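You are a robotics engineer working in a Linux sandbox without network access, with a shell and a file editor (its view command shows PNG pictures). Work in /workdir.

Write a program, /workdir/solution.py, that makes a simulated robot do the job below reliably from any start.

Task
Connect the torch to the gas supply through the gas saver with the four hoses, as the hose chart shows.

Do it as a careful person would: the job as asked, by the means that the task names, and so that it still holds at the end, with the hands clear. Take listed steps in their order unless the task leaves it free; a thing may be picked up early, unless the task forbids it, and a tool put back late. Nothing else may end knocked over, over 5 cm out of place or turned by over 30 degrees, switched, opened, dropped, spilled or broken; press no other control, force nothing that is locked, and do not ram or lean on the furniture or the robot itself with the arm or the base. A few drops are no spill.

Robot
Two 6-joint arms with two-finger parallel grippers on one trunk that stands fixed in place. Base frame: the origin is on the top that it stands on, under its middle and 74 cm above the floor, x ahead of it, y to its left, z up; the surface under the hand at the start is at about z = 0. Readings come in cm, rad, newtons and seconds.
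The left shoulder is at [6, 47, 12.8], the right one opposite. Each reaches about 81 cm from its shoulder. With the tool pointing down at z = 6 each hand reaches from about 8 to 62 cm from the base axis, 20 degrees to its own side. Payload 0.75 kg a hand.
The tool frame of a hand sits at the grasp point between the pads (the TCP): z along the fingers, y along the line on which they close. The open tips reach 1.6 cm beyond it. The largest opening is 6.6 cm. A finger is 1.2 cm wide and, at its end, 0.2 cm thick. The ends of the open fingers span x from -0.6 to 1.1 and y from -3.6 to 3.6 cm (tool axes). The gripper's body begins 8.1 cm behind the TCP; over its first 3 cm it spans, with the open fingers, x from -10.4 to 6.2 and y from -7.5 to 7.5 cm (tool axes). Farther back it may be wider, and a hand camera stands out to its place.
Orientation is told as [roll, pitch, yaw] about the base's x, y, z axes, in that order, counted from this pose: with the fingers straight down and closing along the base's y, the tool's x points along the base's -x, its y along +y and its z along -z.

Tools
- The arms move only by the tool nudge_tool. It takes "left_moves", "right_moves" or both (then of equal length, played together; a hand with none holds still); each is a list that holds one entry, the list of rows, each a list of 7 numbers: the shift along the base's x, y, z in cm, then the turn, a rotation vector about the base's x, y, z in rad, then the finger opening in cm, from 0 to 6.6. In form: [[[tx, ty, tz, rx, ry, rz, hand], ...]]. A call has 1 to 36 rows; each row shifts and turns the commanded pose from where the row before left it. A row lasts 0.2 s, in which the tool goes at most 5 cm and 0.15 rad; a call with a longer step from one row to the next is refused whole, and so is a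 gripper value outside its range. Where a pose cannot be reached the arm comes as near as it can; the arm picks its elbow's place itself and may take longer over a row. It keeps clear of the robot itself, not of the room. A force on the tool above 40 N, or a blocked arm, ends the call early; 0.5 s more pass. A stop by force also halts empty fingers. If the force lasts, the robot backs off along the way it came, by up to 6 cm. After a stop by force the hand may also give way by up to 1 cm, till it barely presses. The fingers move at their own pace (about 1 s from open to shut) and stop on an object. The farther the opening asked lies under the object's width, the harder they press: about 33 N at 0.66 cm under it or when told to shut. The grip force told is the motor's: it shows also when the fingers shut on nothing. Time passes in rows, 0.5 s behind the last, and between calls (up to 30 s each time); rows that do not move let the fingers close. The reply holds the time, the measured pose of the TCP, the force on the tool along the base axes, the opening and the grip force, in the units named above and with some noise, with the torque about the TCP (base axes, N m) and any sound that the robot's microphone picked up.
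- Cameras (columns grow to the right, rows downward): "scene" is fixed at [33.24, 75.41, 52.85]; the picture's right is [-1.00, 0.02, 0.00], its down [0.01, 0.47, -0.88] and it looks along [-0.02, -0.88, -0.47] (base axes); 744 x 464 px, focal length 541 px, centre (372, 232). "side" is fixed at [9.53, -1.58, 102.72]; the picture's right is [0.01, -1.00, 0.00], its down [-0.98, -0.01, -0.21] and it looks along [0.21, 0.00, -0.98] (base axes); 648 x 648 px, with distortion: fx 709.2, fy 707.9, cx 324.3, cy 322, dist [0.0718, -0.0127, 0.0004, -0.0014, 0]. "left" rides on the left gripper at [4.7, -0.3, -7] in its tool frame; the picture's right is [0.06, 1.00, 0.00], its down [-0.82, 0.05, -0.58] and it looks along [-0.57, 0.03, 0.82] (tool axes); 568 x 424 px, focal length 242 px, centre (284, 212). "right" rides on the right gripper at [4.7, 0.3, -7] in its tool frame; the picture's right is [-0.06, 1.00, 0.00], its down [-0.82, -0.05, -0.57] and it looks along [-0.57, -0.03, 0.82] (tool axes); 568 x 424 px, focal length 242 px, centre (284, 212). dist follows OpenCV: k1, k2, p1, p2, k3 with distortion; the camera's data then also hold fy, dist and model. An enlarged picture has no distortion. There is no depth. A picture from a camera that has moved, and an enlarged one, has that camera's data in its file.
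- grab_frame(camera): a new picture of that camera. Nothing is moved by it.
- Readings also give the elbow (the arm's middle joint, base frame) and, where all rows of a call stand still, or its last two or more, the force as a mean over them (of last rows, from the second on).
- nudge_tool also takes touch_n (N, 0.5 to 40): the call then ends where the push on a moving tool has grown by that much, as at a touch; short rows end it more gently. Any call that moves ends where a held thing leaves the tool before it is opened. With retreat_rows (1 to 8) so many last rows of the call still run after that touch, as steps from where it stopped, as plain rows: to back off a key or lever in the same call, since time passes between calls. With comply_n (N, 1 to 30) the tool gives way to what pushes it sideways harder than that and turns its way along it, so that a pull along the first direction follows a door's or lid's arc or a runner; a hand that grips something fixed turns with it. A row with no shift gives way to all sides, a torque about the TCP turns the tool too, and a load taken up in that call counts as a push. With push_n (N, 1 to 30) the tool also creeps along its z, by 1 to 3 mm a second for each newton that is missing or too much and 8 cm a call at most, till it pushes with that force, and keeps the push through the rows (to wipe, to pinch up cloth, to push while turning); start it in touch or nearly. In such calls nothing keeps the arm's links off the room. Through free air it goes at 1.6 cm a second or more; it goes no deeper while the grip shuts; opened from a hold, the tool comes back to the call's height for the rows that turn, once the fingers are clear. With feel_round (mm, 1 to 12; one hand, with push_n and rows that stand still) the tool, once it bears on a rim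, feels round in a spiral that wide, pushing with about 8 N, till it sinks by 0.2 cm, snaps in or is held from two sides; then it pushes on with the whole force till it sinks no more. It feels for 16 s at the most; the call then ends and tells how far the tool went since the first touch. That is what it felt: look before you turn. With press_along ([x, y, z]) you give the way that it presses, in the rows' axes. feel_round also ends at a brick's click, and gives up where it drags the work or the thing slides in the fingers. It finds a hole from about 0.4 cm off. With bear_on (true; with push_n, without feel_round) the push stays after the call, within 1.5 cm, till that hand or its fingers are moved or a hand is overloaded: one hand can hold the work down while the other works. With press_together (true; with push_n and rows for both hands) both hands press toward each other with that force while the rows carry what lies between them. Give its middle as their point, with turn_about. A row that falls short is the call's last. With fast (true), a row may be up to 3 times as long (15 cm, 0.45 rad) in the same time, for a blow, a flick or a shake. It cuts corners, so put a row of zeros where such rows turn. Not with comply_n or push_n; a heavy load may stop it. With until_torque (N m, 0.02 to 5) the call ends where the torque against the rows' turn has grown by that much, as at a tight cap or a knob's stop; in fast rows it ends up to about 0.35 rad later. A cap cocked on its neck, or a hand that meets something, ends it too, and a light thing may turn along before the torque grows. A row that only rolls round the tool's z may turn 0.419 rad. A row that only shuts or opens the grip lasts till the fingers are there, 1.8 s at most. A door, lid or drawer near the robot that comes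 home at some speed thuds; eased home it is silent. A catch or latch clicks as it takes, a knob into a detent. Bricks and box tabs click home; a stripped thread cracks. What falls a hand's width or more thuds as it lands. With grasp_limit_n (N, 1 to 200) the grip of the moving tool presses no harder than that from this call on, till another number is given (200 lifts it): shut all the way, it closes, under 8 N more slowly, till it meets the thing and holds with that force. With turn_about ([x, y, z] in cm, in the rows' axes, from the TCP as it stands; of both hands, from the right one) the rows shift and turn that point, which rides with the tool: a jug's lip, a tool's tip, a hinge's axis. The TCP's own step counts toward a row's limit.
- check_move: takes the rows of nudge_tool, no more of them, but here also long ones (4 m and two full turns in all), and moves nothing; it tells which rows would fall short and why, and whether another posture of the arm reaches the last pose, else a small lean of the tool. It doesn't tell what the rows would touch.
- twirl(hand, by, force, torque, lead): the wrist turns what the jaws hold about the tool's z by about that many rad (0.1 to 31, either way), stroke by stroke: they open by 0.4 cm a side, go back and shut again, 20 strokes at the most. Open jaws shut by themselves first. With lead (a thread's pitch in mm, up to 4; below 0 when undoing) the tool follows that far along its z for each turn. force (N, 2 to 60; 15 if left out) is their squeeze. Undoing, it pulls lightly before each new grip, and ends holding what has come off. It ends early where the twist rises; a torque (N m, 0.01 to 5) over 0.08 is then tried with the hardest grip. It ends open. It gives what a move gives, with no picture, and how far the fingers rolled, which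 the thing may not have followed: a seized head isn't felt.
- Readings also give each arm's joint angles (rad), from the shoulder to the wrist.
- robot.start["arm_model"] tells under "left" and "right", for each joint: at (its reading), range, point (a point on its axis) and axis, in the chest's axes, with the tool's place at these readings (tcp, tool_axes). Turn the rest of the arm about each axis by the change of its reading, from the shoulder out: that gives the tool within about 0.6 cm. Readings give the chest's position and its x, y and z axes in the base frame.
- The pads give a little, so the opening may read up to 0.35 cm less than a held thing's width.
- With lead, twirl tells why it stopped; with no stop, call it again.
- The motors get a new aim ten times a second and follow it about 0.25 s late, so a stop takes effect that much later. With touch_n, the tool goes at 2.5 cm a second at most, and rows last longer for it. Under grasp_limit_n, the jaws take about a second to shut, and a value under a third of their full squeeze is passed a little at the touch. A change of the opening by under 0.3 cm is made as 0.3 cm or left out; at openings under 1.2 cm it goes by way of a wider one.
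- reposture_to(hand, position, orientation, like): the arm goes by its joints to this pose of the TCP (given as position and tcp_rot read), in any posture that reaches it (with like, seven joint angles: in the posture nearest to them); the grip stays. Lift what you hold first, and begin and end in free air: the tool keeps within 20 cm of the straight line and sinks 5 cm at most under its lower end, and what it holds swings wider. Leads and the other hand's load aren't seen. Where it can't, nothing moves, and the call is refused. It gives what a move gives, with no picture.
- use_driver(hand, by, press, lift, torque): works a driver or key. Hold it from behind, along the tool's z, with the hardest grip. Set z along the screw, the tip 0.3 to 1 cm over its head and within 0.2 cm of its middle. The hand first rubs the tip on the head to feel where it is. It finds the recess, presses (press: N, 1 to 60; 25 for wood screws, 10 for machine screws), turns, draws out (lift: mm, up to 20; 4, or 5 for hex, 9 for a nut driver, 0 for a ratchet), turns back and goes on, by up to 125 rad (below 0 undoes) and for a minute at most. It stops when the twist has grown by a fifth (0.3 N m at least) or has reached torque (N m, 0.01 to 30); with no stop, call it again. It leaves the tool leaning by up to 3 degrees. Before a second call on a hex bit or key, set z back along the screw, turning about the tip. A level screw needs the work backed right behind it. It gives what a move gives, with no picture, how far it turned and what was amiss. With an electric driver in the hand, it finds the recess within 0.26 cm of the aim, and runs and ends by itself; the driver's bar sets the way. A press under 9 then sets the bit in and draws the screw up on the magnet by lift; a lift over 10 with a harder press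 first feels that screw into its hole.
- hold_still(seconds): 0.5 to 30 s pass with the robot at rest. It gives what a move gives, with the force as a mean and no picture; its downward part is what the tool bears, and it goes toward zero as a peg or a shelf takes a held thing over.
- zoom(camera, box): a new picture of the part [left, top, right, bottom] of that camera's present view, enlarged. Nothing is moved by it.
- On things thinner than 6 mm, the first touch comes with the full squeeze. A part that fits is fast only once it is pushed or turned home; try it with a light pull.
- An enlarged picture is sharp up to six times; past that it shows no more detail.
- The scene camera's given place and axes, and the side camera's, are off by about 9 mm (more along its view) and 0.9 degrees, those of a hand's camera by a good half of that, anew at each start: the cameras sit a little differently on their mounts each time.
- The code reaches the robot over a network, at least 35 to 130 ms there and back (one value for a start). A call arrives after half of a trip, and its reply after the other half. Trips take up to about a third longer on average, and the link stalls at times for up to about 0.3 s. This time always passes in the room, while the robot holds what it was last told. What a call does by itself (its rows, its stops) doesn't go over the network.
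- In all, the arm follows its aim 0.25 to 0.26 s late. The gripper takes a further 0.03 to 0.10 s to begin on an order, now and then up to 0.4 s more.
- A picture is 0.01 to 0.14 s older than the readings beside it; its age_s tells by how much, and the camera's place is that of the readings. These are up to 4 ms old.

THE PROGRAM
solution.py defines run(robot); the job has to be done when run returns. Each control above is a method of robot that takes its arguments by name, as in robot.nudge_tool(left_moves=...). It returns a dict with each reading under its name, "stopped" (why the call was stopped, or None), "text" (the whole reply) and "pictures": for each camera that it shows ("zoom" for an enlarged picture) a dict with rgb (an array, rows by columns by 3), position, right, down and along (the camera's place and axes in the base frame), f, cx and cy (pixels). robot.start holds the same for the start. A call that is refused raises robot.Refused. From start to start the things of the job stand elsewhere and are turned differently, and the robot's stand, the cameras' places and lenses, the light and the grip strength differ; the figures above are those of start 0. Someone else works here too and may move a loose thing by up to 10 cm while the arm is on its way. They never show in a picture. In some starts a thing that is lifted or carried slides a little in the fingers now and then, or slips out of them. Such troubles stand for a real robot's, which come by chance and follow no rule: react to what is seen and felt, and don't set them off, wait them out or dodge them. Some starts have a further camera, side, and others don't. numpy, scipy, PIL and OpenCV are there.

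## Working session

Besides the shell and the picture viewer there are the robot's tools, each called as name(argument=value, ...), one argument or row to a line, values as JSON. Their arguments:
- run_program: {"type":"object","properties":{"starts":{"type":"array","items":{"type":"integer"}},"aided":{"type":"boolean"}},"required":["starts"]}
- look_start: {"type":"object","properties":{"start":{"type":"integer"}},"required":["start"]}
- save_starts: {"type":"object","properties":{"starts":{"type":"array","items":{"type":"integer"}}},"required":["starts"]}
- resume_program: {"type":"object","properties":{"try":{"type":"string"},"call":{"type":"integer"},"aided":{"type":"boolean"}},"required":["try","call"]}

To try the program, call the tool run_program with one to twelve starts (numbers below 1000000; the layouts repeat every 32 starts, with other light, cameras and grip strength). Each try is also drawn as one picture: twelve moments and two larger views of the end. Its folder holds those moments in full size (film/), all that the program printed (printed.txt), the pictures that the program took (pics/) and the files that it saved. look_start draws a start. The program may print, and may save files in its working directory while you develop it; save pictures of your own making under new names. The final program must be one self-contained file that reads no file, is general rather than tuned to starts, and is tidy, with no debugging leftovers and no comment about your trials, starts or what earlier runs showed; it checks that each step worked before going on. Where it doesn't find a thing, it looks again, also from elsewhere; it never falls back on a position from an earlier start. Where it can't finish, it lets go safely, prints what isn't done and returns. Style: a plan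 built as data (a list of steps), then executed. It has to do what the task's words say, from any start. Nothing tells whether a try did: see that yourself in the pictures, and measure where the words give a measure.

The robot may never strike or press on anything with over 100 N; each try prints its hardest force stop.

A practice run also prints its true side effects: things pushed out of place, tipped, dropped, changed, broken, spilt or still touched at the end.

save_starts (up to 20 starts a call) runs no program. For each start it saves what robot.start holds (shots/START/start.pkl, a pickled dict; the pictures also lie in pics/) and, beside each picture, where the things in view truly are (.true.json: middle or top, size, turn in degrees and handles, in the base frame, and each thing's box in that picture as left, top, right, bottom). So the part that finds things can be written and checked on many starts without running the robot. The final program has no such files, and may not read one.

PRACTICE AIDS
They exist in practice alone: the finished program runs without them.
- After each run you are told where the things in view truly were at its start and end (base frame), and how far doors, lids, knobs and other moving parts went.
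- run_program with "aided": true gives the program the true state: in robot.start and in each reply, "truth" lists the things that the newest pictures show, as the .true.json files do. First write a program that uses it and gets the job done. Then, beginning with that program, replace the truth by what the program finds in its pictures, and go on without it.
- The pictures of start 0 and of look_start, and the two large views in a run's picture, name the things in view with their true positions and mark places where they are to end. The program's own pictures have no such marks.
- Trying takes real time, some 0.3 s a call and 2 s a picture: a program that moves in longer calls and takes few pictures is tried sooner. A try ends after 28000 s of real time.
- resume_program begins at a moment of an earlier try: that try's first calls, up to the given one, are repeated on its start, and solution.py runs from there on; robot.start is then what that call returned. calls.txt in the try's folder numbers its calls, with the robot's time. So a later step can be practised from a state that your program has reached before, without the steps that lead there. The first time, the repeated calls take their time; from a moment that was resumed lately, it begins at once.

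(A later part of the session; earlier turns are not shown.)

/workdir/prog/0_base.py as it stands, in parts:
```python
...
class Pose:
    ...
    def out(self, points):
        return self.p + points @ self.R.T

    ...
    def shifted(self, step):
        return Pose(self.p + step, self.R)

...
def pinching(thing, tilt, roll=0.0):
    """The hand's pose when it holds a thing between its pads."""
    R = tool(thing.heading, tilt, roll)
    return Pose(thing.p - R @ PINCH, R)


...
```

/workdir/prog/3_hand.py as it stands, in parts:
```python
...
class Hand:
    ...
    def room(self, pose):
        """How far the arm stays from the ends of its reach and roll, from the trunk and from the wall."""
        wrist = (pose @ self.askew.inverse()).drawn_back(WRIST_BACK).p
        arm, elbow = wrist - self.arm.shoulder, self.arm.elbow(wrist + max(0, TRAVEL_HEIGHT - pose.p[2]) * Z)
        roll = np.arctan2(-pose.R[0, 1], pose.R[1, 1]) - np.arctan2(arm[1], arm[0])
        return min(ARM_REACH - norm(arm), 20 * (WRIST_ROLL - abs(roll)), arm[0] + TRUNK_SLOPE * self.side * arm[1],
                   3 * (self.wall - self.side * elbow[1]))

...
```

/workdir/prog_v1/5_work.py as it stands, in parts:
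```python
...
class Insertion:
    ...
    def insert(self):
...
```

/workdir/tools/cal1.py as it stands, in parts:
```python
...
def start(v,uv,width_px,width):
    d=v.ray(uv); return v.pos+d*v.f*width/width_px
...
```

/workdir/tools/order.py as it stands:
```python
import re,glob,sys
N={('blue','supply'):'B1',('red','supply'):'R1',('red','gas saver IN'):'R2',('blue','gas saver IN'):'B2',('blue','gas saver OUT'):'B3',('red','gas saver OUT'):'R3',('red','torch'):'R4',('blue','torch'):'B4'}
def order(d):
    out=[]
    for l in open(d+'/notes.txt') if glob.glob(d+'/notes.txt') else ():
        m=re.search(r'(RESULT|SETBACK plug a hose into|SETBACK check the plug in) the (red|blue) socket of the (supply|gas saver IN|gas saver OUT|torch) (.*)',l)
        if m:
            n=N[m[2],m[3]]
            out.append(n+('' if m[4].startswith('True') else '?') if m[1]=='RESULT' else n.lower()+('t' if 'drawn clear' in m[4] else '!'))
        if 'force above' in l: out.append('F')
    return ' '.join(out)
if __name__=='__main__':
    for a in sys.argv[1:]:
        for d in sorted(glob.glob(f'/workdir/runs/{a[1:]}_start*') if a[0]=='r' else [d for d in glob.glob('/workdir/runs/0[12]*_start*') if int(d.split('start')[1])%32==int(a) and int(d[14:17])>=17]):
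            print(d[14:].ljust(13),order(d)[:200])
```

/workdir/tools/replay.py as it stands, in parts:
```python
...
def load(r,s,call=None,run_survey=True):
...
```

run_program(
  starts=[32,34,35,36,37,40,44,50,53,58,63,76],
)

```text
start 32: the program ran to its end; ended at 945 s after 641 calls; force stops 0; side effects: none; picture: runs/026_start32/film.png
truly, at the start (base frame, cm): blue hose middle [17.5, 11.0, 0.5]; blue hose plug middle [26.2, 27.0, 0.9], turned -75.0 degrees; blue hose plug middle [33.0, 1.4, 0.9], turned -75.0 degrees; red hose middle [31.1, 18.5, 0.5]; red hose plug middle [39.6, 26.6, 0.9], turned -85.0 degrees; red hose plug middle [41.0, 12.2, 0.9], turned -85.0 degrees; blue hose middle [23.9, -25.8, 0.7]; blue hose plug middle [30.7, -8.9, 0.9], turned -63.0 degrees; blue hose plug middle [40.0, -32.1, 0.9], turned -64.0 degrees; red hose middle [18.7, -11.9, 0.5]; red hose plug middle [27.6, -3.3, 0.9], turned -79.0 degrees; red hose plug middle [28.1, -17.6, 0.9], turned -78.0 degrees; hose chart middle [61.2, -5.8, 14.8], turned -89.0 degrees; scrap tray middle [28.0, 49.0, 1.5], turned -90.0 degrees
truly, at the end (base frame, cm): blue hose middle [30.0, 16.4, 2.3]; blue hose plug middle [42.3, 29.5, 4.5], turned -91.0 degrees; blue hose plug middle [42.2, 3.0, 4.5], turned -91.0 degrees; red hose middle [33.0, 16.3, 3.7]; red hose plug middle [42.3, 23.5, 4.5], turned -90.0 degrees; red hose plug middle [42.3, 9.0, 4.5], turned -91.0 degrees; blue hose middle [31.5, -19.4, 2.9]; blue hose plug middle [42.3, -7.0, 4.5], turned -90.0 degrees; blue hose plug middle [42.3, -32.5, 4.5], turned -90.0 degrees; red hose middle [33.1, -20.3, 3.2]; red hose plug middle [42.3, -13.0, 4.5], turned -90.0 degrees; red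 hose plug middle [42.3, -27.5, 4.5], turned -90.0 degrees; scrap tray middle [28.0, 49.0, 1.5], turned -90.0 degrees; hose chart middle [61.2, -5.8, 14.8], turned -89.0 degrees
Could not yet plug a hose into the red socket of the supply: its plug had to be drawn clear first.
Could not yet plug a hose into the red socket of the gas saver OUT: the plug has not latched.
The four hoses are connected and all plugs are latched.

start 34: the program ran to its end; ended at 1068 s after 693 calls; force stops 0; side effects: none; picture: runs/026_start34/film.png
truly, at the start (base frame, cm): blue hose middle [22.6, 16.0, 0.5]; blue hose plug middle [36.0, 28.5, 0.9], turned -94.0 degrees; blue hose plug middle [34.2, 2.0, 0.9], turned -93.0 degrees; red hose middle [20.1, 15.6, 1.1]; red hose plug middle [26.9, 24.7, 0.9], turned -73.0 degrees; red hose plug middle [30.5, 14.2, 0.9], turned -57.0 degrees; blue hose middle [17.3, -22.3, 0.7]; blue hose plug middle [28.0, -7.5, 0.9], turned -78.0 degrees; blue hose plug middle [31.3, -32.8, 0.9], turned -80.0 degrees; red hose middle [20.2, -12.2, 0.5]; red hose plug middle [28.6, -4.2, 0.9], turned -84.0 degrees; red hose plug middle [30.3, -17.9, 0.9], turned -81.0 degrees; hose chart middle [55.2, -2.1, 14.8], turned -92.0 degrees
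truly, at the end (base frame, cm): blue hose middle [25.0, 16.3, 2.3]; blue hose plug middle [37.3, 29.5, 4.5], turned -91.0 degrees; blue hose plug middle [37.2, 3.0, 4.5], turned -91.0 degrees; red hose middle [28.0, 16.4, 3.8]; red hose plug middle [37.3, 23.5, 4.5], turned -90.0 degrees; red hose plug middle [37.3, 9.0, 4.5], turned -90.0 degrees; blue hose middle [25.1, -19.8, 2.3]; blue hose plug middle [37.3, -7.0, 4.5], turned -89.0 degrees; blue hose plug middle [37.3, -32.5, 4.5], turned -90.0 degrees; red hose middle [28.1, -20.3, 3.4]; red hose plug middle [37.3, -13.0, 4.5], turned -89.0 degrees; red hose plug middle [37.3, -27.5, 4.5], turned -90.0 degrees; scrap tray middle [23.0, 49.0, 1.5], turned -90.0 degrees; brown diaphragm middle [31.0, 60.0, 0.9], turned -90.0 degrees; hose chart middle [55.2, -2.1, 14.8], turned -92.0 degrees; new diaphragm middle [14.0, 60.0, 0.9], turned -90.0 degrees
Could not yet find the sockets before the right hand: the blue socket of the torch could not be measured.
Could not yet find the sockets before the right hand: the blue socket of the torch could not be measured.
Could not yet plug a hose into the blue socket of the supply: its plug had to be drawn clear first.
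Could not yet plug a hose into the red socket of the gas saver OUT: the plug has not latched.
Could not yet plug a hose into the blue socket of the gas saver OUT: its plug had to be drawn clear first.
Could not yet plug a hose into the blue socket of the gas saver OUT: its plug had to be drawn clear first.
The four hoses are connected and all plugs are latched.

start 35: the program ran to its end; ended at 1298 s after 832 calls; force stops 0; side effects: none; picture: runs/026_start35/film.png
truly, at the start (base frame, cm): blue hose middle [20.3, 10.5, 0.7]; blue hose plug middle [30.4, 26.2, 0.9], turned -76.0 degrees; blue hose plug middle [34.8, -0.2, 0.9], turned -78.0 degrees; red hose middle [30.3, 19.4, 0.5]; red hose plug middle [40.0, 27.5, 0.9], turned -94.0 degrees; red hose plug middle [39.0, 13.0, 0.9], turned -94.0 degrees; blue hose middle [27.3, -4.5, 0.5]; blue hose plug middle [42.4, 5.1, 0.9], turned -103.0 degrees; blue hose plug middle [36.6, -19.7, 0.9], turned -103.0 degrees; red hose middle [38.6, -25.6, 0.5]; red hose plug middle [49.9, -20.3, 0.9], turned -108.0 degrees; red hose plug middle [45.5, -34.1, 0.9], turned -108.0 degrees
truly, at the end (base frame, cm): blue hose middle [35.0, 16.3, 2.3]; blue hose plug middle [47.3, 29.5, 4.5], turned -90.0 degrees; blue hose plug middle [47.3, 3.0, 4.5], turned -91.0 degrees; red hose middle [38.2, 14.8, 3.7]; red hose plug middle [47.3, 23.5, 4.5], turned -90.0 degrees; red hose plug middle [47.3, 9.0, 4.5], turned -90.0 degrees; blue hose middle [35.5, -17.6, 2.5]; blue hose plug middle [47.3, -7.0, 4.5], turned -90.0 degrees; blue hose plug middle [47.3, -32.5, 4.5], turned -91.0 degrees; red hose middle [38.2, -21.8, 3.7]; red hose plug middle [47.3, -13.1, 4.5], turned -89.0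 degrees; red hose plug middle [47.3, -27.5, 4.5], turned -90.0 degrees; scrap tray middle [33.0, 49.0, 1.5], turned -90.0 degrees; brown diaphragm middle [41.0, 60.0, 0.9], turned -90.0 degrees
Could not yet plug a hose into the blue socket of the gas saver OUT: its plug had to be drawn clear first.
Could not yet plug a hose into the red socket of the gas saver OUT: its plug had to be drawn clear first.
Could not yet plug a hose into the red socket of the gas saver OUT: the plug has not latched.
Could not yet plug a hose into the red socket of the gas saver OUT: the plug has not latched.
Could not yet plug a hose into the red socket of the gas saver OUT: the plug has not latched.
Could not yet plug a hose into the red socket of the gas saver OUT: the plug has not latched.
Could not yet plug a hose into the blue socket of the gas saver OUT: its plug had to be drawn clear first.
The four hoses are connected and all plugs are latched.

start 36: the program ran to its end; ended at 870 s after 606 calls; force stops 0; side effects: none; picture: runs/026_start36/film.png
truly, at the start (base frame, cm): blue hose middle [19.1, 20.9, 0.7]; blue hose plug middle [30.0, 35.1, 0.9], turned -85.0 degrees; blue hose plug middle [33.3, 9.1, 0.9], turned -86.0 degrees; red hose middle [28.2, 9.7, 0.5]; red hose plug middle [37.1, 17.3, 0.9], turned -87.0 degrees; red hose plug middle [37.8, 2.8, 0.9], turned -88.0 degrees; blue hose middle [24.5, -11.4, 0.5]; blue hose plug middle [40.1, -2.1, 0.9], turned -101.0 degrees; blue hose plug middle [33.4, -26.3, 0.9], turned -102.0 degrees; red hose middle [24.3, -10.7, 0.5]; red hose plug middle [35.4, -8.0, 0.9], turned -117.0 degrees; red hose plug middle [30.0, -21.5, 0.9], turned -118.0 degrees; hose chart middle [62.5, 4.3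, 14.8], turned -91.0 degrees
truly, at the end (base frame, cm): blue hose middle [30.0, 21.4, 2.3]; blue hose plug middle [42.3, 34.5, 4.5], turned -91.0 degrees; blue hose plug middle [42.2, 8.0, 4.5], turned -91.0 degrees; red hose middle [33.1, 21.4, 3.6]; red hose plug middle [42.3, 28.5, 4.5], turned -90.0 degrees; red hose plug middle [42.3, 14.0, 4.5], turned -91.0 degrees; blue hose middle [30.0, -14.8, 2.3]; blue hose plug middle [42.3, -2.0, 4.5], turned -89.0 degrees; blue hose plug middle [42.3, -27.5, 4.5], turned -90.0 degrees; red hose middle [33.1, -15.4, 3.5]; red hose plug middle [42.3, -8.0, 4.5], turned -89.0 degrees; red hose plug middle [42.3, -22.5, 4.5], turned -90.0 degrees; scrap tray middle [28.0, 54.0, 1.5], turned -90.0 degrees
The four hoses are connected and all plugs are latched.

start 37: the program ran to its end; ended at 1083 s after 718 calls; force stops 0; side effects: none; picture: runs/026_start37/film.png
truly, at the start (base frame, cm): blue hose middle [22.0, 11.8, 0.5]; blue hose plug middle [32.9, 26.4, 0.9], turned -83.0 degrees; blue hose plug middle [36.0, 0.1, 0.9], turned -83.0 degrees; red hose middle [32.0, 11.5, 0.5]; red hose plug middle [38.6, 21.2, 0.9], turned -72.0 degrees; red hose plug middle [43.1, 7.4, 0.9], turned -72.0 degrees; blue hose middle [27.6, -16.1, 0.7]; blue hose plug middle [41.2, -6.9, 0.9], turned -107.0 degrees; blue hose plug middle [38.8, -29.8, 0.9], turned -97.0 degrees; red hose middle [34.1, -29.1, 0.5]; red hose plug middle [39.8, -18.7, 0.9], turned -65.0 degrees; red hose plug middle [45.3, -31.9, 0.9], turned -66.0 degrees; hose chart middle [65.6, -0.5, 14.8], turned -92.0 degrees; scrap tray middle [33.0, 49.0, 1.5], turned -90.0 degrees
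truly, at the end (base frame, cm): blue hose middle [35.0, 16.3, 2.3]; blue hose plug middle [47.3, 29.5, 4.5], turned -90.0 degrees; blue hose plug middle [47.3, 3.1, 4.5], turned -91.0 degrees; red hose middle [38.0, 16.2, 3.8]; red hose plug middle [47.3, 23.5, 4.5], turned -90.0 degrees; red hose plug middle [47.2, 9.0, 4.5], turned -90.0 degrees; blue hose middle [35.0, -19.8, 2.2]; blue hose plug middle [47.2, -7.0, 4.5], turned -90.0 degrees; blue hose plug middle [47.3, -32.5, 4.5], turned -90.0 degrees; red hose middle [38.1, -20.2, 3.5]; red hose plug middle [47.3, -13.0, 4.5], turned -89.0 degrees; red hose plug middle [47.3, -27.5, 4.5], turned -90.0 degrees; scrap tray middle [33.0, 49.0, 1.5], turned -90.0 degrees; brown diaphragm middle [41.0, 60.0, 0.9], turned -90.0 degrees
Could not yet plug a hose into the blue socket of the supply: the plug has not latched.
Could not yet plug a hose into the red socket of the gas saver OUT: the plug has not latched.
Could not yet plug a hose into the blue socket of the torch: its plug had to be drawn clear first.
Could not yet plug a hose into the red socket of the torch: its plug had to be drawn clear first.
The four hoses are connected and all plugs are latched.

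start 40: the program ran to its end; ended at 1053 s after 671 calls; force stops 0; side effects: none; picture: runs/026_start40/film.png
truly, at the start (base frame, cm): blue hose middle [24.8, 19.7, 0.7]; blue hose plug middle [40.0, 30.3, 0.9], turned -98.0 degrees; blue hose plug middle [34.1, 3.5, 0.9], turned -106.0 degrees; red hose middle [22.7, 15.5, 0.8]; red hose plug middle [30.5, 24.5, 0.9], turned -76.0 degrees; red hose plug middle [32.9, 10.8, 0.9], turned -74.0 degrees; blue hose middle [22.7, -23.8, 0.5]; blue hose plug middle [32.6, -8.9, 0.9], turned -79.0 degrees; blue hose plug middle [37.5, -33.9, 0.9], turned -79.0 degrees; red hose middle [29.5, -16.3, 1.3]; red hose plug middle [40.0, -9.8, 0.9], turned -100.0 degrees; red hose plug middle [37.5, -24.1, 0.9], turned -100.0 degrees; hose chart middle [61.2, -7.5, 14.8], turned -89.0 degrees
truly, at the end (base frame, cm): blue hose middle [31.5, 16.4, 3.2]; blue hose plug middle [42.3, 29.5, 4.5], turned -90.0 degrees; blue hose plug middle [42.2, 3.0, 4.5], turned -90.0 degrees; red hose middle [33.0, 16.4, 3.4]; red hose plug middle [42.3, 23.5, 4.5], turned -90.0 degrees; red hose plug middle [42.3, 9.1, 4.5], turned -91.0 degrees; blue hose middle [30.0, -19.8, 2.3]; blue hose plug middle [42.3, -7.0, 4.5], turned -89.0 degrees; blue hose plug middle [42.3, -32.5, 4.5], turned -90.0 degrees; red hose middle [33.1, -21.1, 4.7]; red hose plug middle [42.3, -13.0, 4.5], turned -89.0 degrees; red hose plug middle [42.3, -27.5, 4.5], turned -90.0 degrees; scrap tray middle [28.0, 49.0, 1.5], turned -90.0 degrees; brown diaphragm middle [36.0, 60.0, 0.9], turned -90.0 degrees; new diaphragm middle [19.0, 60.0, 0.9], turned -90.0 degrees; hose chart middle [61.2, -7.5, 14.8], turned -89.0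 degrees
Could not yet plug a hose into the blue socket of the supply: its plug had to be drawn clear first.
Could not yet plug a hose into the red socket of the gas saver IN: its plug had to be drawn clear first.
Could not yet plug a hose into the red socket of the gas saver IN: its plug had to be drawn clear first.
The four hoses are connected and all plugs are latched.

start 44: the program ran to its end; ended at 1144 s after 739 calls; force stops 0; side effects: none; picture: runs/026_start44/film.png
truly, at the start (base frame, cm): blue hose middle [20.8, 18.6, 0.6]; blue hose plug middle [36.1, 28.1, 0.9], turned -107.0 degrees; blue hose plug middle [28.9, 1.0, 1.0], turned -116.0 degrees; red hose middle [30.4, 9.6, 0.9]; red hose plug middle [40.3, 15.5, 0.9], turned -95.0 degrees; red hose plug middle [39.0, 1.0, 0.9], turned -95.0 degrees; blue hose middle [25.0, -6.7, 0.6]; blue hose plug middle [38.1, 5.2, 0.9], turned -96.0 degrees; blue hose plug middle [36.4, -21.7, 1.0], turned -102.0 degrees; red hose middle [34.9, -22.2, 0.5]; red hose plug middle [46.5, -20.4, 0.9], turned -119.0 degrees; red hose plug middle [39.4, -33.0, 0.9], turned -120.0 degrees; hose chart middle [62.1, -3.5, 14.8], turned -89.0 degrees
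truly, at the end (base frame, cm): blue hose middle [30.0, 16.2, 2.3]; blue hose plug middle [42.3, 29.5, 4.5], turned -90.0 degrees; blue hose plug middle [42.2, 3.0, 4.5], turned -91.0 degrees; red hose middle [33.0, 16.7, 4.2]; red hose plug middle [42.3, 23.5, 4.5], turned -90.0 degrees; red hose plug middle [42.3, 9.0, 4.5], turned -90.0 degrees; blue hose middle [30.0, -19.8, 2.2]; blue hose plug middle [42.3, -7.0, 4.5], turned -90.0 degrees; blue hose plug middle [42.3, -32.5, 4.5], turned -90.0 degrees; red hose middle [33.1, -20.2, 3.6]; red hose plug middle [42.3, -13.0, 4.5], turned -90.0 degrees; red hose plug middle [42.3, -27.5, 4.5], turned -90.0 degrees; scrap tray middle [28.0, 49.0, 1.5], turned -90.0 degrees
Could not yet plug a hose into the blue socket of the supply: the blue socket of the supply holds no plug.
Could not yet plug a hose into the red socket of the gas saver OUT: its plug had to be drawn clear first.
Could not yet plug a hose into the blue socket of the supply: its plug had to be drawn clear first.
Could not yet plug a hose into the red socket of the torch: its plug had to be drawn clear first.
The four hoses are connected and all plugs are latched.

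start 50: the program ran to its end; ended at 1050 s after 662 calls; force stops 0; side effects: none; picture: runs/026_start50/film.png
truly, at the start (base frame, cm): blue hose middle [27.6, 20.0, 0.5]; blue hose plug middle [43.9, 28.1, 0.9], turned -110.0 degrees; blue hose plug middle [34.8, 3.2, 0.9], turned -110.0 degrees; red hose middle [33.6, 12.3, 0.5]; red hose plug middle [39.8, 22.3, 0.9], turned -70.0 degrees; red hose plug middle [44.8, 8.7, 0.9], turned -70.0 degrees; blue hose middle [24.0, -18.7, 0.7]; blue hose plug middle [38.5, -8.5, 1.0], turned -99.0 degrees; blue hose plug middle [34.5, -32.8, 0.9], turned -98.0 degrees; red hose middle [34.2, -12.7, 0.5]; red hose plug middle [40.5, -2.8, 0.9], turned -71.0 degrees; red hose plug middle [45.3, -16.5, 0.9], turned -71.0 degrees; hose chart middle [65.3, -2.4, 14.8], turned -85.0 degrees
truly, at the end (base frame, cm): blue hose middle [35.0, 16.3, 2.3]; blue hose plug middle [47.3, 29.5, 4.5], turned -90.0 degrees; blue hose plug middle [47.3, 3.1, 4.5], turned -91.0 degrees; red hose middle [38.0, 16.3, 3.7]; red hose plug middle [47.3, 23.5, 4.5], turned -90.0 degrees; red hose plug middle [47.3, 9.0, 4.5], turned -90.0 degrees; blue hose middle [35.0, -19.8, 2.3]; blue hose plug middle [47.3, -7.0, 4.5], turned -89.0 degrees; blue hose plug middle [47.2, -32.5, 4.5], turned -90.0 degrees; red hose middle [38.1, -20.3, 3.5]; red hose plug middle [47.3, -13.0, 4.5], turned -89.0 degrees; red hose plug middle [47.3, -27.5, 4.5], turned -90.0 degrees; scrap tray middle [33.0, 49.0, 1.5], turned -90.0 degrees; new diaphragm middle [24.0, 60.0, 0.9], turned -90.0 degrees; brown diaphragm middle [41.0, 60.0, 0.9], turned -90.0 degrees
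Could not yet plug a hose into the blue socket of the supply: its plug had to be drawn clear first.
Could not yet plug a hose into the blue socket of the supply: the plug has not latched.
Could not yet plug a hose into the red socket of the gas saver OUT: its plug had to be drawn clear first.
The four hoses are connected and all plugs are latched.

start 53: the program ran to its end; ended at 1144 s after 764 calls; force stops 0; side effects: none; picture: runs/026_start53/film.png
truly, at the start (base frame, cm): blue hose middle [30.1, 23.3, 0.7]; blue hose plug middle [42.6, 35.2, 0.9], turned -93.0 degrees; blue hose plug middle [43.3, 10.9, 0.9], turned -90.0 degrees; red hose middle [36.4, 11.0, 0.5]; red hose plug middle [46.4, 16.7, 0.9], turned -101.0 degrees; red hose plug middle [44.7, 2.2, 0.9], turned -101.0 degrees; blue hose middle [25.8, -17.4, 0.5]; blue hose plug middle [37.1, -3.6, 0.9], turned -85.0 degrees; blue hose plug middle [39.4, -29.0, 0.9], turned -85.0 degrees; red hose middle [31.6, -18.5, 0.5]; red hose plug middle [39.9, -10.2, 0.9], turned -83.0 degrees; red hose plug middle [41.6, -24.6, 0.9], turned -83.0 degrees; hose chart middle [65.9, 6.6, 14.8], turned -90.0 degrees
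truly, at the end (base frame, cm): blue hose middle [35.0, 21.2, 2.3]; blue hose plug middle [47.3, 34.6, 4.5], turned -91.0 degrees; blue hose plug middle [47.2, 8.1, 4.5], turned -91.0 degrees; red hose middle [38.1, 21.2, 3.4]; red hose plug middle [47.3, 28.5, 4.5], turned -90.0 degrees; red hose plug middle [47.3, 14.0, 4.5], turned -91.0 degrees; blue hose middle [35.1, -14.7, 2.3]; blue hose plug middle [47.3, -2.0, 4.5], turned -90.0 degrees; blue hose plug middle [47.3, -27.5, 4.5], turned -90.0 degrees; red hose middle [38.0, -15.4, 3.7]; red hose plug middle [47.3, -8.0, 4.5], turned -89.0 degrees; red hose plug middle [47.3, -22.5, 4.5], turned -90.0 degrees; scrap tray middle [33.0, 54.0, 1.5], turned -90.0 degrees
Could not yet plug a hose into the red socket of the gas saver OUT: the plug has not latched.
Could not yet plug a hose into the red socket of the gas saver OUT: the plug has not latched.
Could not yet plug a hose into the red socket of the gas saver OUT: the plug has not latched.
Could not yet plug a hose into the red socket of the gas saver IN: its plug had to be drawn clear first.
Could not yet plug a hose into the blue socket of the supply: the plug has not latched.
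The four hoses are connected and all plugs are latched.

start 58: the program ran to its end; ended at 1093 s after 705 calls; force stops 0; side effects: none; picture: runs/026_start58/film.png
truly, at the start (base frame, cm): blue hose middle [22.0, 18.9, 0.5]; blue hose plug middle [34.7, 32.1, 0.9], turned -90.0 degrees; blue hose plug middle [34.5, 5.6, 0.9], turned -90.0 degrees; red hose middle [30.9, 19.9, 0.5]; red hose plug middle [40.7, 26.3, 0.9], turned -95.0 degrees; red hose plug middle [39.5, 11.9, 0.9], turned -95.0 degrees; blue hose middle [22.7, -18.6, 0.7]; blue hose plug middle [32.2, -2.5, 1.0], turned -72.0 degrees; blue hose plug middle [37.1, -28.1, 0.9], turned -73.0 degrees; red hose middle [29.1, -8.1, 0.5]; red hose plug middle [37.8, -0.2, 0.9], turned -86.0 degrees; red hose plug middle [38.8, -14.7, 0.9], turned -86.0 degrees; hose chart middle [60.7, 7.4, 14.8], turned -94.0 degrees
truly, at the end (base frame, cm): blue hose middle [30.0, 21.3, 2.3]; blue hose plug middle [42.3, 34.5, 4.5], turned -91.0 degrees; blue hose plug middle [42.3, 8.0, 4.5], turned -90.0 degrees; red hose middle [33.1, 21.3, 3.7]; red hose plug middle [42.3, 28.5, 4.5], turned -90.0 degrees; red hose plug middle [42.3, 14.0, 4.5], turned -90.0 degrees; blue hose middle [30.0, -14.8, 2.3]; blue hose plug middle [42.2, -2.0, 4.5], turned -89.0 degrees; blue hose plug middle [42.3, -27.5, 4.5], turned -90.0 degrees; red hose middle [33.1, -15.3, 3.4]; red hose plug middle [42.3, -8.0, 4.5], turned -90.0 degrees; red hose plug middle [42.3, -22.5, 4.5], turned -90.0 degrees; scrap tray middle [28.0, 54.0, 1.5], turned -90.0 degrees; hose chart middle [60.7, 7.4, 14.8], turned -94.0 degrees
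Could not yet plug a hose into the blue socket of the supply: the plug has not latched.
Could not yet plug a hose into the red socket of the supply: its plug had to be drawn clear first.
Could not yet plug a hose into the blue socket of the gas saver OUT: its plug had to be drawn clear first.
Could not yet plug a hose into the red socket of the gas saver OUT: its plug had to be drawn clear first.
The four hoses are connected and all plugs are latched.

start 63: the program ran to its end; ended at 934 s after 587 calls; force stops 0; side effects: none; picture: runs/026_start63/film.png
truly, at the start (base frame, cm): blue hose middle [28.4, 10.0, 0.9]; blue hose plug middle [40.9, 24.2, 0.9], turned -82.0 degrees; blue hose plug middle [41.0, -2.2, 0.9], turned -85.0 degrees; red hose middle [26.4, 6.2, 0.5]; red hose plug middle [32.1, 16.3, 0.9], turned -67.0 degrees; red hose plug middle [37.6, 3.9, 0.9], turned -62.0 degrees; blue hose middle [30.5, -23.4, 0.5]; blue hose plug middle [44.8, -12.6, 0.9], turned -99.0 degrees; blue hose plug middle [40.9, -37.8, 0.9], turned -98.0 degrees; red hose middle [25.0, -23.3, 1.3]; red hose plug middle [35.0, -17.9, 0.9], turned -99.0 degrees; red hose plug middle [33.7, -30.5, 0.9], turned -90.0 degrees; hose chart middle [66.7, -4.2, 14.8], turned -91.0 degrees
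truly, at the end (base frame, cm): blue hose middle [35.0, 11.3, 2.3]; blue hose plug middle [47.3, 24.5, 4.5], turned -90.0 degrees; blue hose plug middle [47.3, -2.0, 4.5], turned -89.0 degrees; red hose middle [38.1, 11.3, 3.6]; red hose plug middle [47.3, 18.5, 4.5], turned -90.0 degrees; red hose plug middle [47.2, 4.1, 4.5], turned -91.0 degrees; blue hose middle [35.1, -24.7, 2.3]; blue hose plug middle [47.3, -12.0, 4.5], turned -90.0 degrees; blue hose plug middle [47.3, -37.5, 4.5], turned -90.0 degrees; red hose middle [38.1, -25.3, 3.6]; red hose plug middle [47.3, -18.0, 4.5], turned -89.0 degrees; red hose plug middle [47.3, -32.5, 4.5], turned -90.0 degrees; scrap tray middle [33.0, 44.0, 1.5], turned -90.0 degrees; new diaphragm middle [24.0, 55.0, 0.9], turned -90.0 degrees; brown diaphragm middle [41.0, 55.0, 0.9], turned -90.0 degrees
Could not yet plug a hose into the red socket of the gas saver OUT: the plug has not latched.
The four hoses are connected and all plugs are latched.

start 76: the program ran to its end; ended at 1047 s after 677 calls; force stops 0; side effects: none; picture: runs/026_start76/film.png
truly, at the start (base frame, cm): blue hose middle [20.8, 18.6, 0.6]; blue hose plug middle [36.1, 28.1, 0.9], turned -107.0 degrees; blue hose plug middle [28.9, 1.0, 1.0], turned -116.0 degrees; red hose middle [30.4, 9.6, 0.9]; red hose plug middle [40.3, 15.5, 0.9], turned -95.0 degrees; red hose plug middle [39.0, 1.0, 0.9], turned -95.0 degrees; blue hose middle [25.0, -6.7, 0.6]; blue hose plug middle [38.1, 5.2, 0.9], turned -96.0 degrees; blue hose plug middle [36.4, -21.7, 1.0], turned -102.0 degrees; red hose middle [34.9, -22.2, 0.5]; red hose plug middle [46.5, -20.4, 0.9], turned -119.0 degrees; red hose plug middle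 [39.4, -33.0, 0.9], turned -120.0 degrees; hose chart middle [62.1, -3.5, 14.8], turned -89.0 degrees
truly, at the end (base frame, cm): blue hose middle [30.0, 16.3, 2.3]; blue hose plug middle [42.3, 29.5, 4.5], turned -90.0 degrees; blue hose plug middle [42.3, 3.0, 4.5], turned -90.0 degrees; red hose middle [33.0, 16.8, 4.2]; red hose plug middle [42.3, 23.5, 4.5], turned -90.0 degrees; red hose plug middle [42.3, 9.0, 4.5], turned -90.0 degrees; blue hose middle [30.1, -19.8, 2.2]; blue hose plug middle [42.3, -7.0, 4.5], turned -90.0 degrees; blue hose plug middle [42.3, -32.5, 4.5], turned -90.0 degrees; red hose middle [33.1, -20.3, 3.6]; red hose plug middle [42.3, -13.0, 4.5], turned -89.0 degrees; red hose plug middle [42.3, -27.5, 4.5], turned -90.0 degrees; scrap tray middle [28.0, 49.0, 1.5], turned -90.0 degrees; new diaphragm middle [19.0, 60.0, 0.9], turned -90.0 degrees
Could not yet plug a hose into the blue socket of the supply: the plug has not latched.
Could not yet plug a hose into the red socket of the gas saver OUT: its plug had to be drawn clear first.
Could not yet plug a hose into the red socket of the torch: its plug had to be drawn clear first.
The four hoses are connected and all plugs are latched.
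```

```bash
cd /workdir; python tools/order.py r026; awk -F'[][]' '$2>=41 && $2<=100' runs/026_start34/notes.txt | cut -c1-200 | head -40; grep -A22 -m1 'WEAK the red' runs/026_start35/notes.txt | cut -c1-170
```

```text
026_start32   B4 r1t R1 B1 R2 B2 R4 B3 R3? r3! R3
026_start34   R1 B4 R2 B2 R4 b1t B1 R3? r3! R3 b3t b3t B3
026_start35   R1 b3t R4 B1 B2 R2 r3t B4 R3? r3! R3? r3! R3? r3! R3? r3! R3 b3t B3
026_start36   R4 R1 B2 R2 B1 B3 B4 R3
026_start37   R2 R1 B1? b1! B1 B2 B3 R3? r3! R3 b4t B4 r4t R4
026_start40   R1 R3 B3 R4 B4 b1t B1 B2 r2t r2t R2
026_start44   b1! R2 r3t R3 B3 B2? R1 B4 b1t B1 r4t R4
026_start50   R2 B2 R4 B4 b1t R1 B1? b1! B1 B3 r3t R3
026_start53   R4 B2 R1 B3 R3? r3! R3? r3! R3? r3! R3 B4 r2t B1? b1! B1 R2
026_start58   B1? b1! B1 R2 B4 B2 R4 r1t R1 b3t B3 r3t R3
026_start63   R1 R4 R3? r3! R3 B1 R2 B2 B3 B4
026_start76   B1? b1! B1 R2 r3t R3 B3 R1 B2 B4 r4t R4
[41]    socket fit 0.94
[42]       * 41.9 ['head pan, tilt: [0.106, 1.103]']
[43]    socket hits [1.0] [ 38.62 -12.66   4.08] [ 0.   0.  -2.8]
[44]       * 43.7 ['head pan, tilt: [0.106, 1.103]']
[45]    socket hits [0.95] [ 39.   -12.38   4.1 ] [ 0.   0.2 -1.9]
[46]    socket fit 0.88
[46] left the blue socket of the supply [38.65 30.24  4.33] [ 0.  -0.3  1.4]
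[46] left the red socket of the supply [38.83 24.49  4.44] [ 0.  -0.4  1.5]
[46] left the red socket of the gas saver IN [38.91 10.05  4.44] [ 0.  -0.8  1.6]
[46] left the blue socket of the gas saver IN [38.89  4.05  4.46] [0.  0.1 1.3]
[46] left the blue socket of the gas saver OUT [38.92 -6.02  4.36] [ 0.  -0.3  1.4]
[46] left the red socket of the gas saver OUT [ 39.11 -11.93   4.23] [ 0.  -0.6  1.9]
[46] askew [ 0.85 -2.29 -4.15]
[47]       * 45.0 ['head pan, tilt: [0.106, 1.103]']
[48]       * 49.2 ['head pan, tilt: [0.106, 1.103]']
[49]       * 51.4 ['head pan, tilt: [0.106, 1.103]']
[50] SETBACK find the sockets before the right hand the blue socket of the torch could not be measured
[51]       * 53.8 ['head pan, tilt: [0.106, 1.103]']
[52]       * 56.0 ['head pan, tilt: [0.106, 1.103]']
[53] SETBACK find the sockets before the right hand the blue socket of the torch could not be measured
[54]       * 58.4 ['head pan, tilt: [0.106, 1.103]']
[55]       * 60.6 ['head pan, tilt: [0.106, 1.103]']
[57]       * 63.5 ['head pan, tilt: [0.106, 1.103]']
[58]    socket hits [1.0, 0.18, 0.09] [ 38.39 -32.95   4.65] [ 0.   0.8 -2.4]
[59]       * 65.2 ['head pan, tilt: [0.106, 1.103]']
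[60]    socket hits [0.98, 0.11] [ 38.49 -33.14   4.67] [-0.   0.3 -2.9]
[61]    socket fit 0.91
[62]       * 67.3 ['head pan, tilt: [0.106, 1.103]']
[63]    socket hits [1.0, 0.18, 0.12] [ 38.24 -27.41   4.58] [-0.   0.2 -2.3]
[64]       * 69.0 ['head pan, tilt: [0.106, 1.103]']
[65]    socket hits [0.95, 0.09] [ 38.19 -27.23   4.6 ] [-0.  -0.2 -2.1]
[66]    socket fit 0.83
[67]       * 71.3 ['head pan, tilt: [0.106, 1.103]']
[68]    socket hits [1.0] [ 37.9  -12.68   4.48] [ 0.   0.5 -1.9]
[69]       * 72.9 ['head pan, tilt: [0.106, 1.103]']
[70]    socket hits [0.96] [ 38.02 -12.71   4.52] [-0.   0.3 -2.1]
[71]    socket fit 0.86
[72]       * 74.8 ['head pan, tilt: [0.106, 1.103]']
[73]    socket hits [0.97] [37.88 -6.71  4.5 ] [-0.   0.8 -1.9]
[74]       * 76.4 ['head pan, tilt: [0.106, 1.103]']
[532] WEAK the red socket of the gas saver OUT [ 0.78 -0.02  0.05]
[536]    inspect the red socket of the gas saver OUT 0.87 [-0.32  0.01 -0.15]
[536]       socket [ 48.41 -13.13   4.71] [-0.  -1.2 -1. ] 0.99
[536]    DEPTH 0.7 [-0.7  -0.04 -0.  ] [-0.65 -0.04 -0.06]
[538]    again 0.88 [-1.64  0.11  2.48]
[540]    again 0.88 [-1.39 -0.31  2.19]
[542]    again 0.89 [-1.17  0.02  2.09]
[544]       press 2 tip [ 0.97 -0.09  0.42] ang [0.2 0.9] F [-3.67 -3.32 -0.26] o 0.0 False
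[545]       press 6 tip [ 1.27 -0.6   0.22] ang [-0.8  0.1] F [-5.35 -1.92  1.79] o 0.0 False
[546]       press 10 tip [ 3.23 -2.71  0.31] ang [-2.5  0.9] F [-1.85 -1.14  0.56] o 0.0 False
[547]       press 0 tip [ 3.25 -2.62  0.15] ang [-0.1 -0.2] F [1.5  1.34 0.53] o 0.0 False
[547] RESULT the red socket of the gas saver OUT False [ 3.25 -2.62  0.15]
[551]    inspect the red socket of the gas saver OUT 0.82 [-0.4  -0.03 -0.19]
[551]       socket [ 48.42 -13.13   4.7 ] [-0.  -1.2 -1. ] 1.0
[551]    DEPTH 0.7 [-0.7  -0.01 -0.  ] [-0.66 -0.01 -0.06]
[551] SETBACK plug a hose into the red socket of the gas saver OUT the plug has not latched
[567]    hose blue 2.1 [38.  6. 45.] torch 
[567]    hose blue 2.8 supply gas saver IN 
[567]    hose red 4.8 supply gas saver IN 
[567]    hose red 5.0 torch gas saver OUT 
[569]    inspect the red socket of the gas saver OUT 0.84 [-0.39 -0.04 -0.2 ]
[569]       socket [ 48.41 -13.14   4.71] [-0.  -1.2 -1. ] 1.0
[569]    DEPTH 0.7 [-0.7  -0.01 -0.  ] [-0.64 -0.01 -0.08]
```

```bash
cd /workdir && grep -E "askew|fingers \[" runs/026_start34/notes.txt; cat > tools/t8.py <<'E'
import sys; sys.path.insert(0,'/workdir/tools')
from replay import *
class R: start=pickle.load(open('/workdir/shots/8/start.pkl','rb'))
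h=Hand(R,'right')
for x in (36,38.7,43.7):
  for y in (-32.5,-35,-37.5,-40,-42):
    pose=Pose([x,y,4.5]); out=[]
    for wall in (50,-y+22.5-3):
      h.wall=max(50,wall)
      for back,up in ((12,8),(6.5,2.5)):
        places=[(round(h.room(pinching(pose.shifted([-back*share,0,up]),tilt,-roll*h.side)),1),share,tilt,roll) for share in (1,.8) for tilt in (.4,.3,.2) for roll in np.arange(6)/10]
        out.append(tuple(map(float,max(places))))
    print(x,y,out)
E
python tools/t8.py; sed -n 48,53p runs/026_start34/calls.txt | cut -c1-100
```

```text
[7] left fingers [ 0.16 -0.39 -0.83] 1.0
[14] right fingers [ 0.03 -0.07  0.06] 0.99
[46] askew [ 0.85 -2.29 -4.15]
[81] askew [ 1.38  0.32 -3.25]
36 -32.5 [(0.0, 0.8, 0.2, 0.5), (5.2, 0.8, 0.2, 0.5), (6.0, 0.8, 0.2, 0.5), (11.2, 0.8, 0.2, 0.5)]
36 -35 [(4.6, 0.8, 0.2, 0.5), (7.1, 0.8, 0.2, 0.5), (16.0, 0.8, 0.2, 0.5), (20.4, 0.8, 0.2, 0.5)]
36 -37.5 [(10.3, 1.0, 0.2, 0.5), (9.5, 1.0, 0.2, 0.5), (16.7, 0.8, 0.2, 0.5), (21.1, 0.8, 0.2, 0.5)]
36 -40 [(15.3, 0.8, 0.3, 0.5), (14.4, 1.0, 0.4, 0.5), (17.4, 0.8, 0.2, 0.5), (21.8, 0.8, 0.2, 0.5)]
36 -42 [(17.9, 0.8, 0.2, 0.5), (16.8, 1.0, 0.4, 0.5), (17.9, 0.8, 0.2, 0.5), (22.3, 0.8, 0.2, 0.5)]
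38.7 -32.5 [(3.3, 0.8, 0.2, 0.5), (8.3, 0.8, 0.2, 0.0), (9.3, 0.8, 0.2, 0.5), (14.3, 0.8, 0.2, 0.0)]
38.7 -35 [(6.2, 0.8, 0.2, 0.5), (8.1, 0.8, 0.2, 0.5), (18.7, 0.8, 0.2, 0.5), (21.6, 0.8, 0.2, 0.5)]
38.7 -37.5 [(9.9, 1.0, 0.2, 0.5), (9.3, 1.0, 0.2, 0.5), (19.4, 0.8, 0.2, 0.5), (23.8, 0.8, 0.2, 0.5)]
38.7 -40 [(15.6, 1.0, 0.3, 0.5), (12.4, 1.0, 0.4, 0.5), (20.1, 0.8, 0.2, 0.5), (24.5, 0.8, 0.2, 0.5)]
38.7 -42 [(18.1, 1.0, 0.2, 0.5), (14.8, 1.0, 0.4, 0.5), (20.6, 0.8, 0.2, 0.5), (25.0, 0.8, 0.2, 0.5)]
43.7 -32.5 [(8.6, 0.8, 0.2, 0.0), (14.2, 0.8, 0.2, 0.0), (14.6, 0.8, 0.2, 0.0), (20.2, 0.8, 0.2, 0.0)]
43.7 -35 [(8.2, 0.8, 0.2, 0.5), (12.3, 0.8, 0.2, 0.0), (21.7, 0.8, 0.2, 0.5), (25.1, 0.8, 0.2, 0.0)]
43.7 -37.5 [(9.4, 1.0, 0.2, 0.5), (10.9, 0.8, 0.2, 0.0), (24.4, 0.8, 0.2, 0.5), (28.3, 0.8, 0.2, 0.5)]
43.7 -40 [(12.9, 1.0, 0.4, 0.5), (10.0, 1.0, 0.4, 0.5), (25.1, 0.8, 0.2, 0.5), (28.2, 1.0, 0.2, 0.5)]
43.7 -42 [(15.7, 1.0, 0.4, 0.5), (10.7, 1.0, 0.4, 0.5), (25.6, 0.8, 0.2, 0.5), (28.7, 1.0, 0.2, 0.5)]
48 49.2 s nudge_tool
49 51.4 s nudge_tool
50 51.5 s grab_frame
51 53.8 s nudge_tool
52 56.0 s nudge_tool
53 56.1 s grab_frame
```

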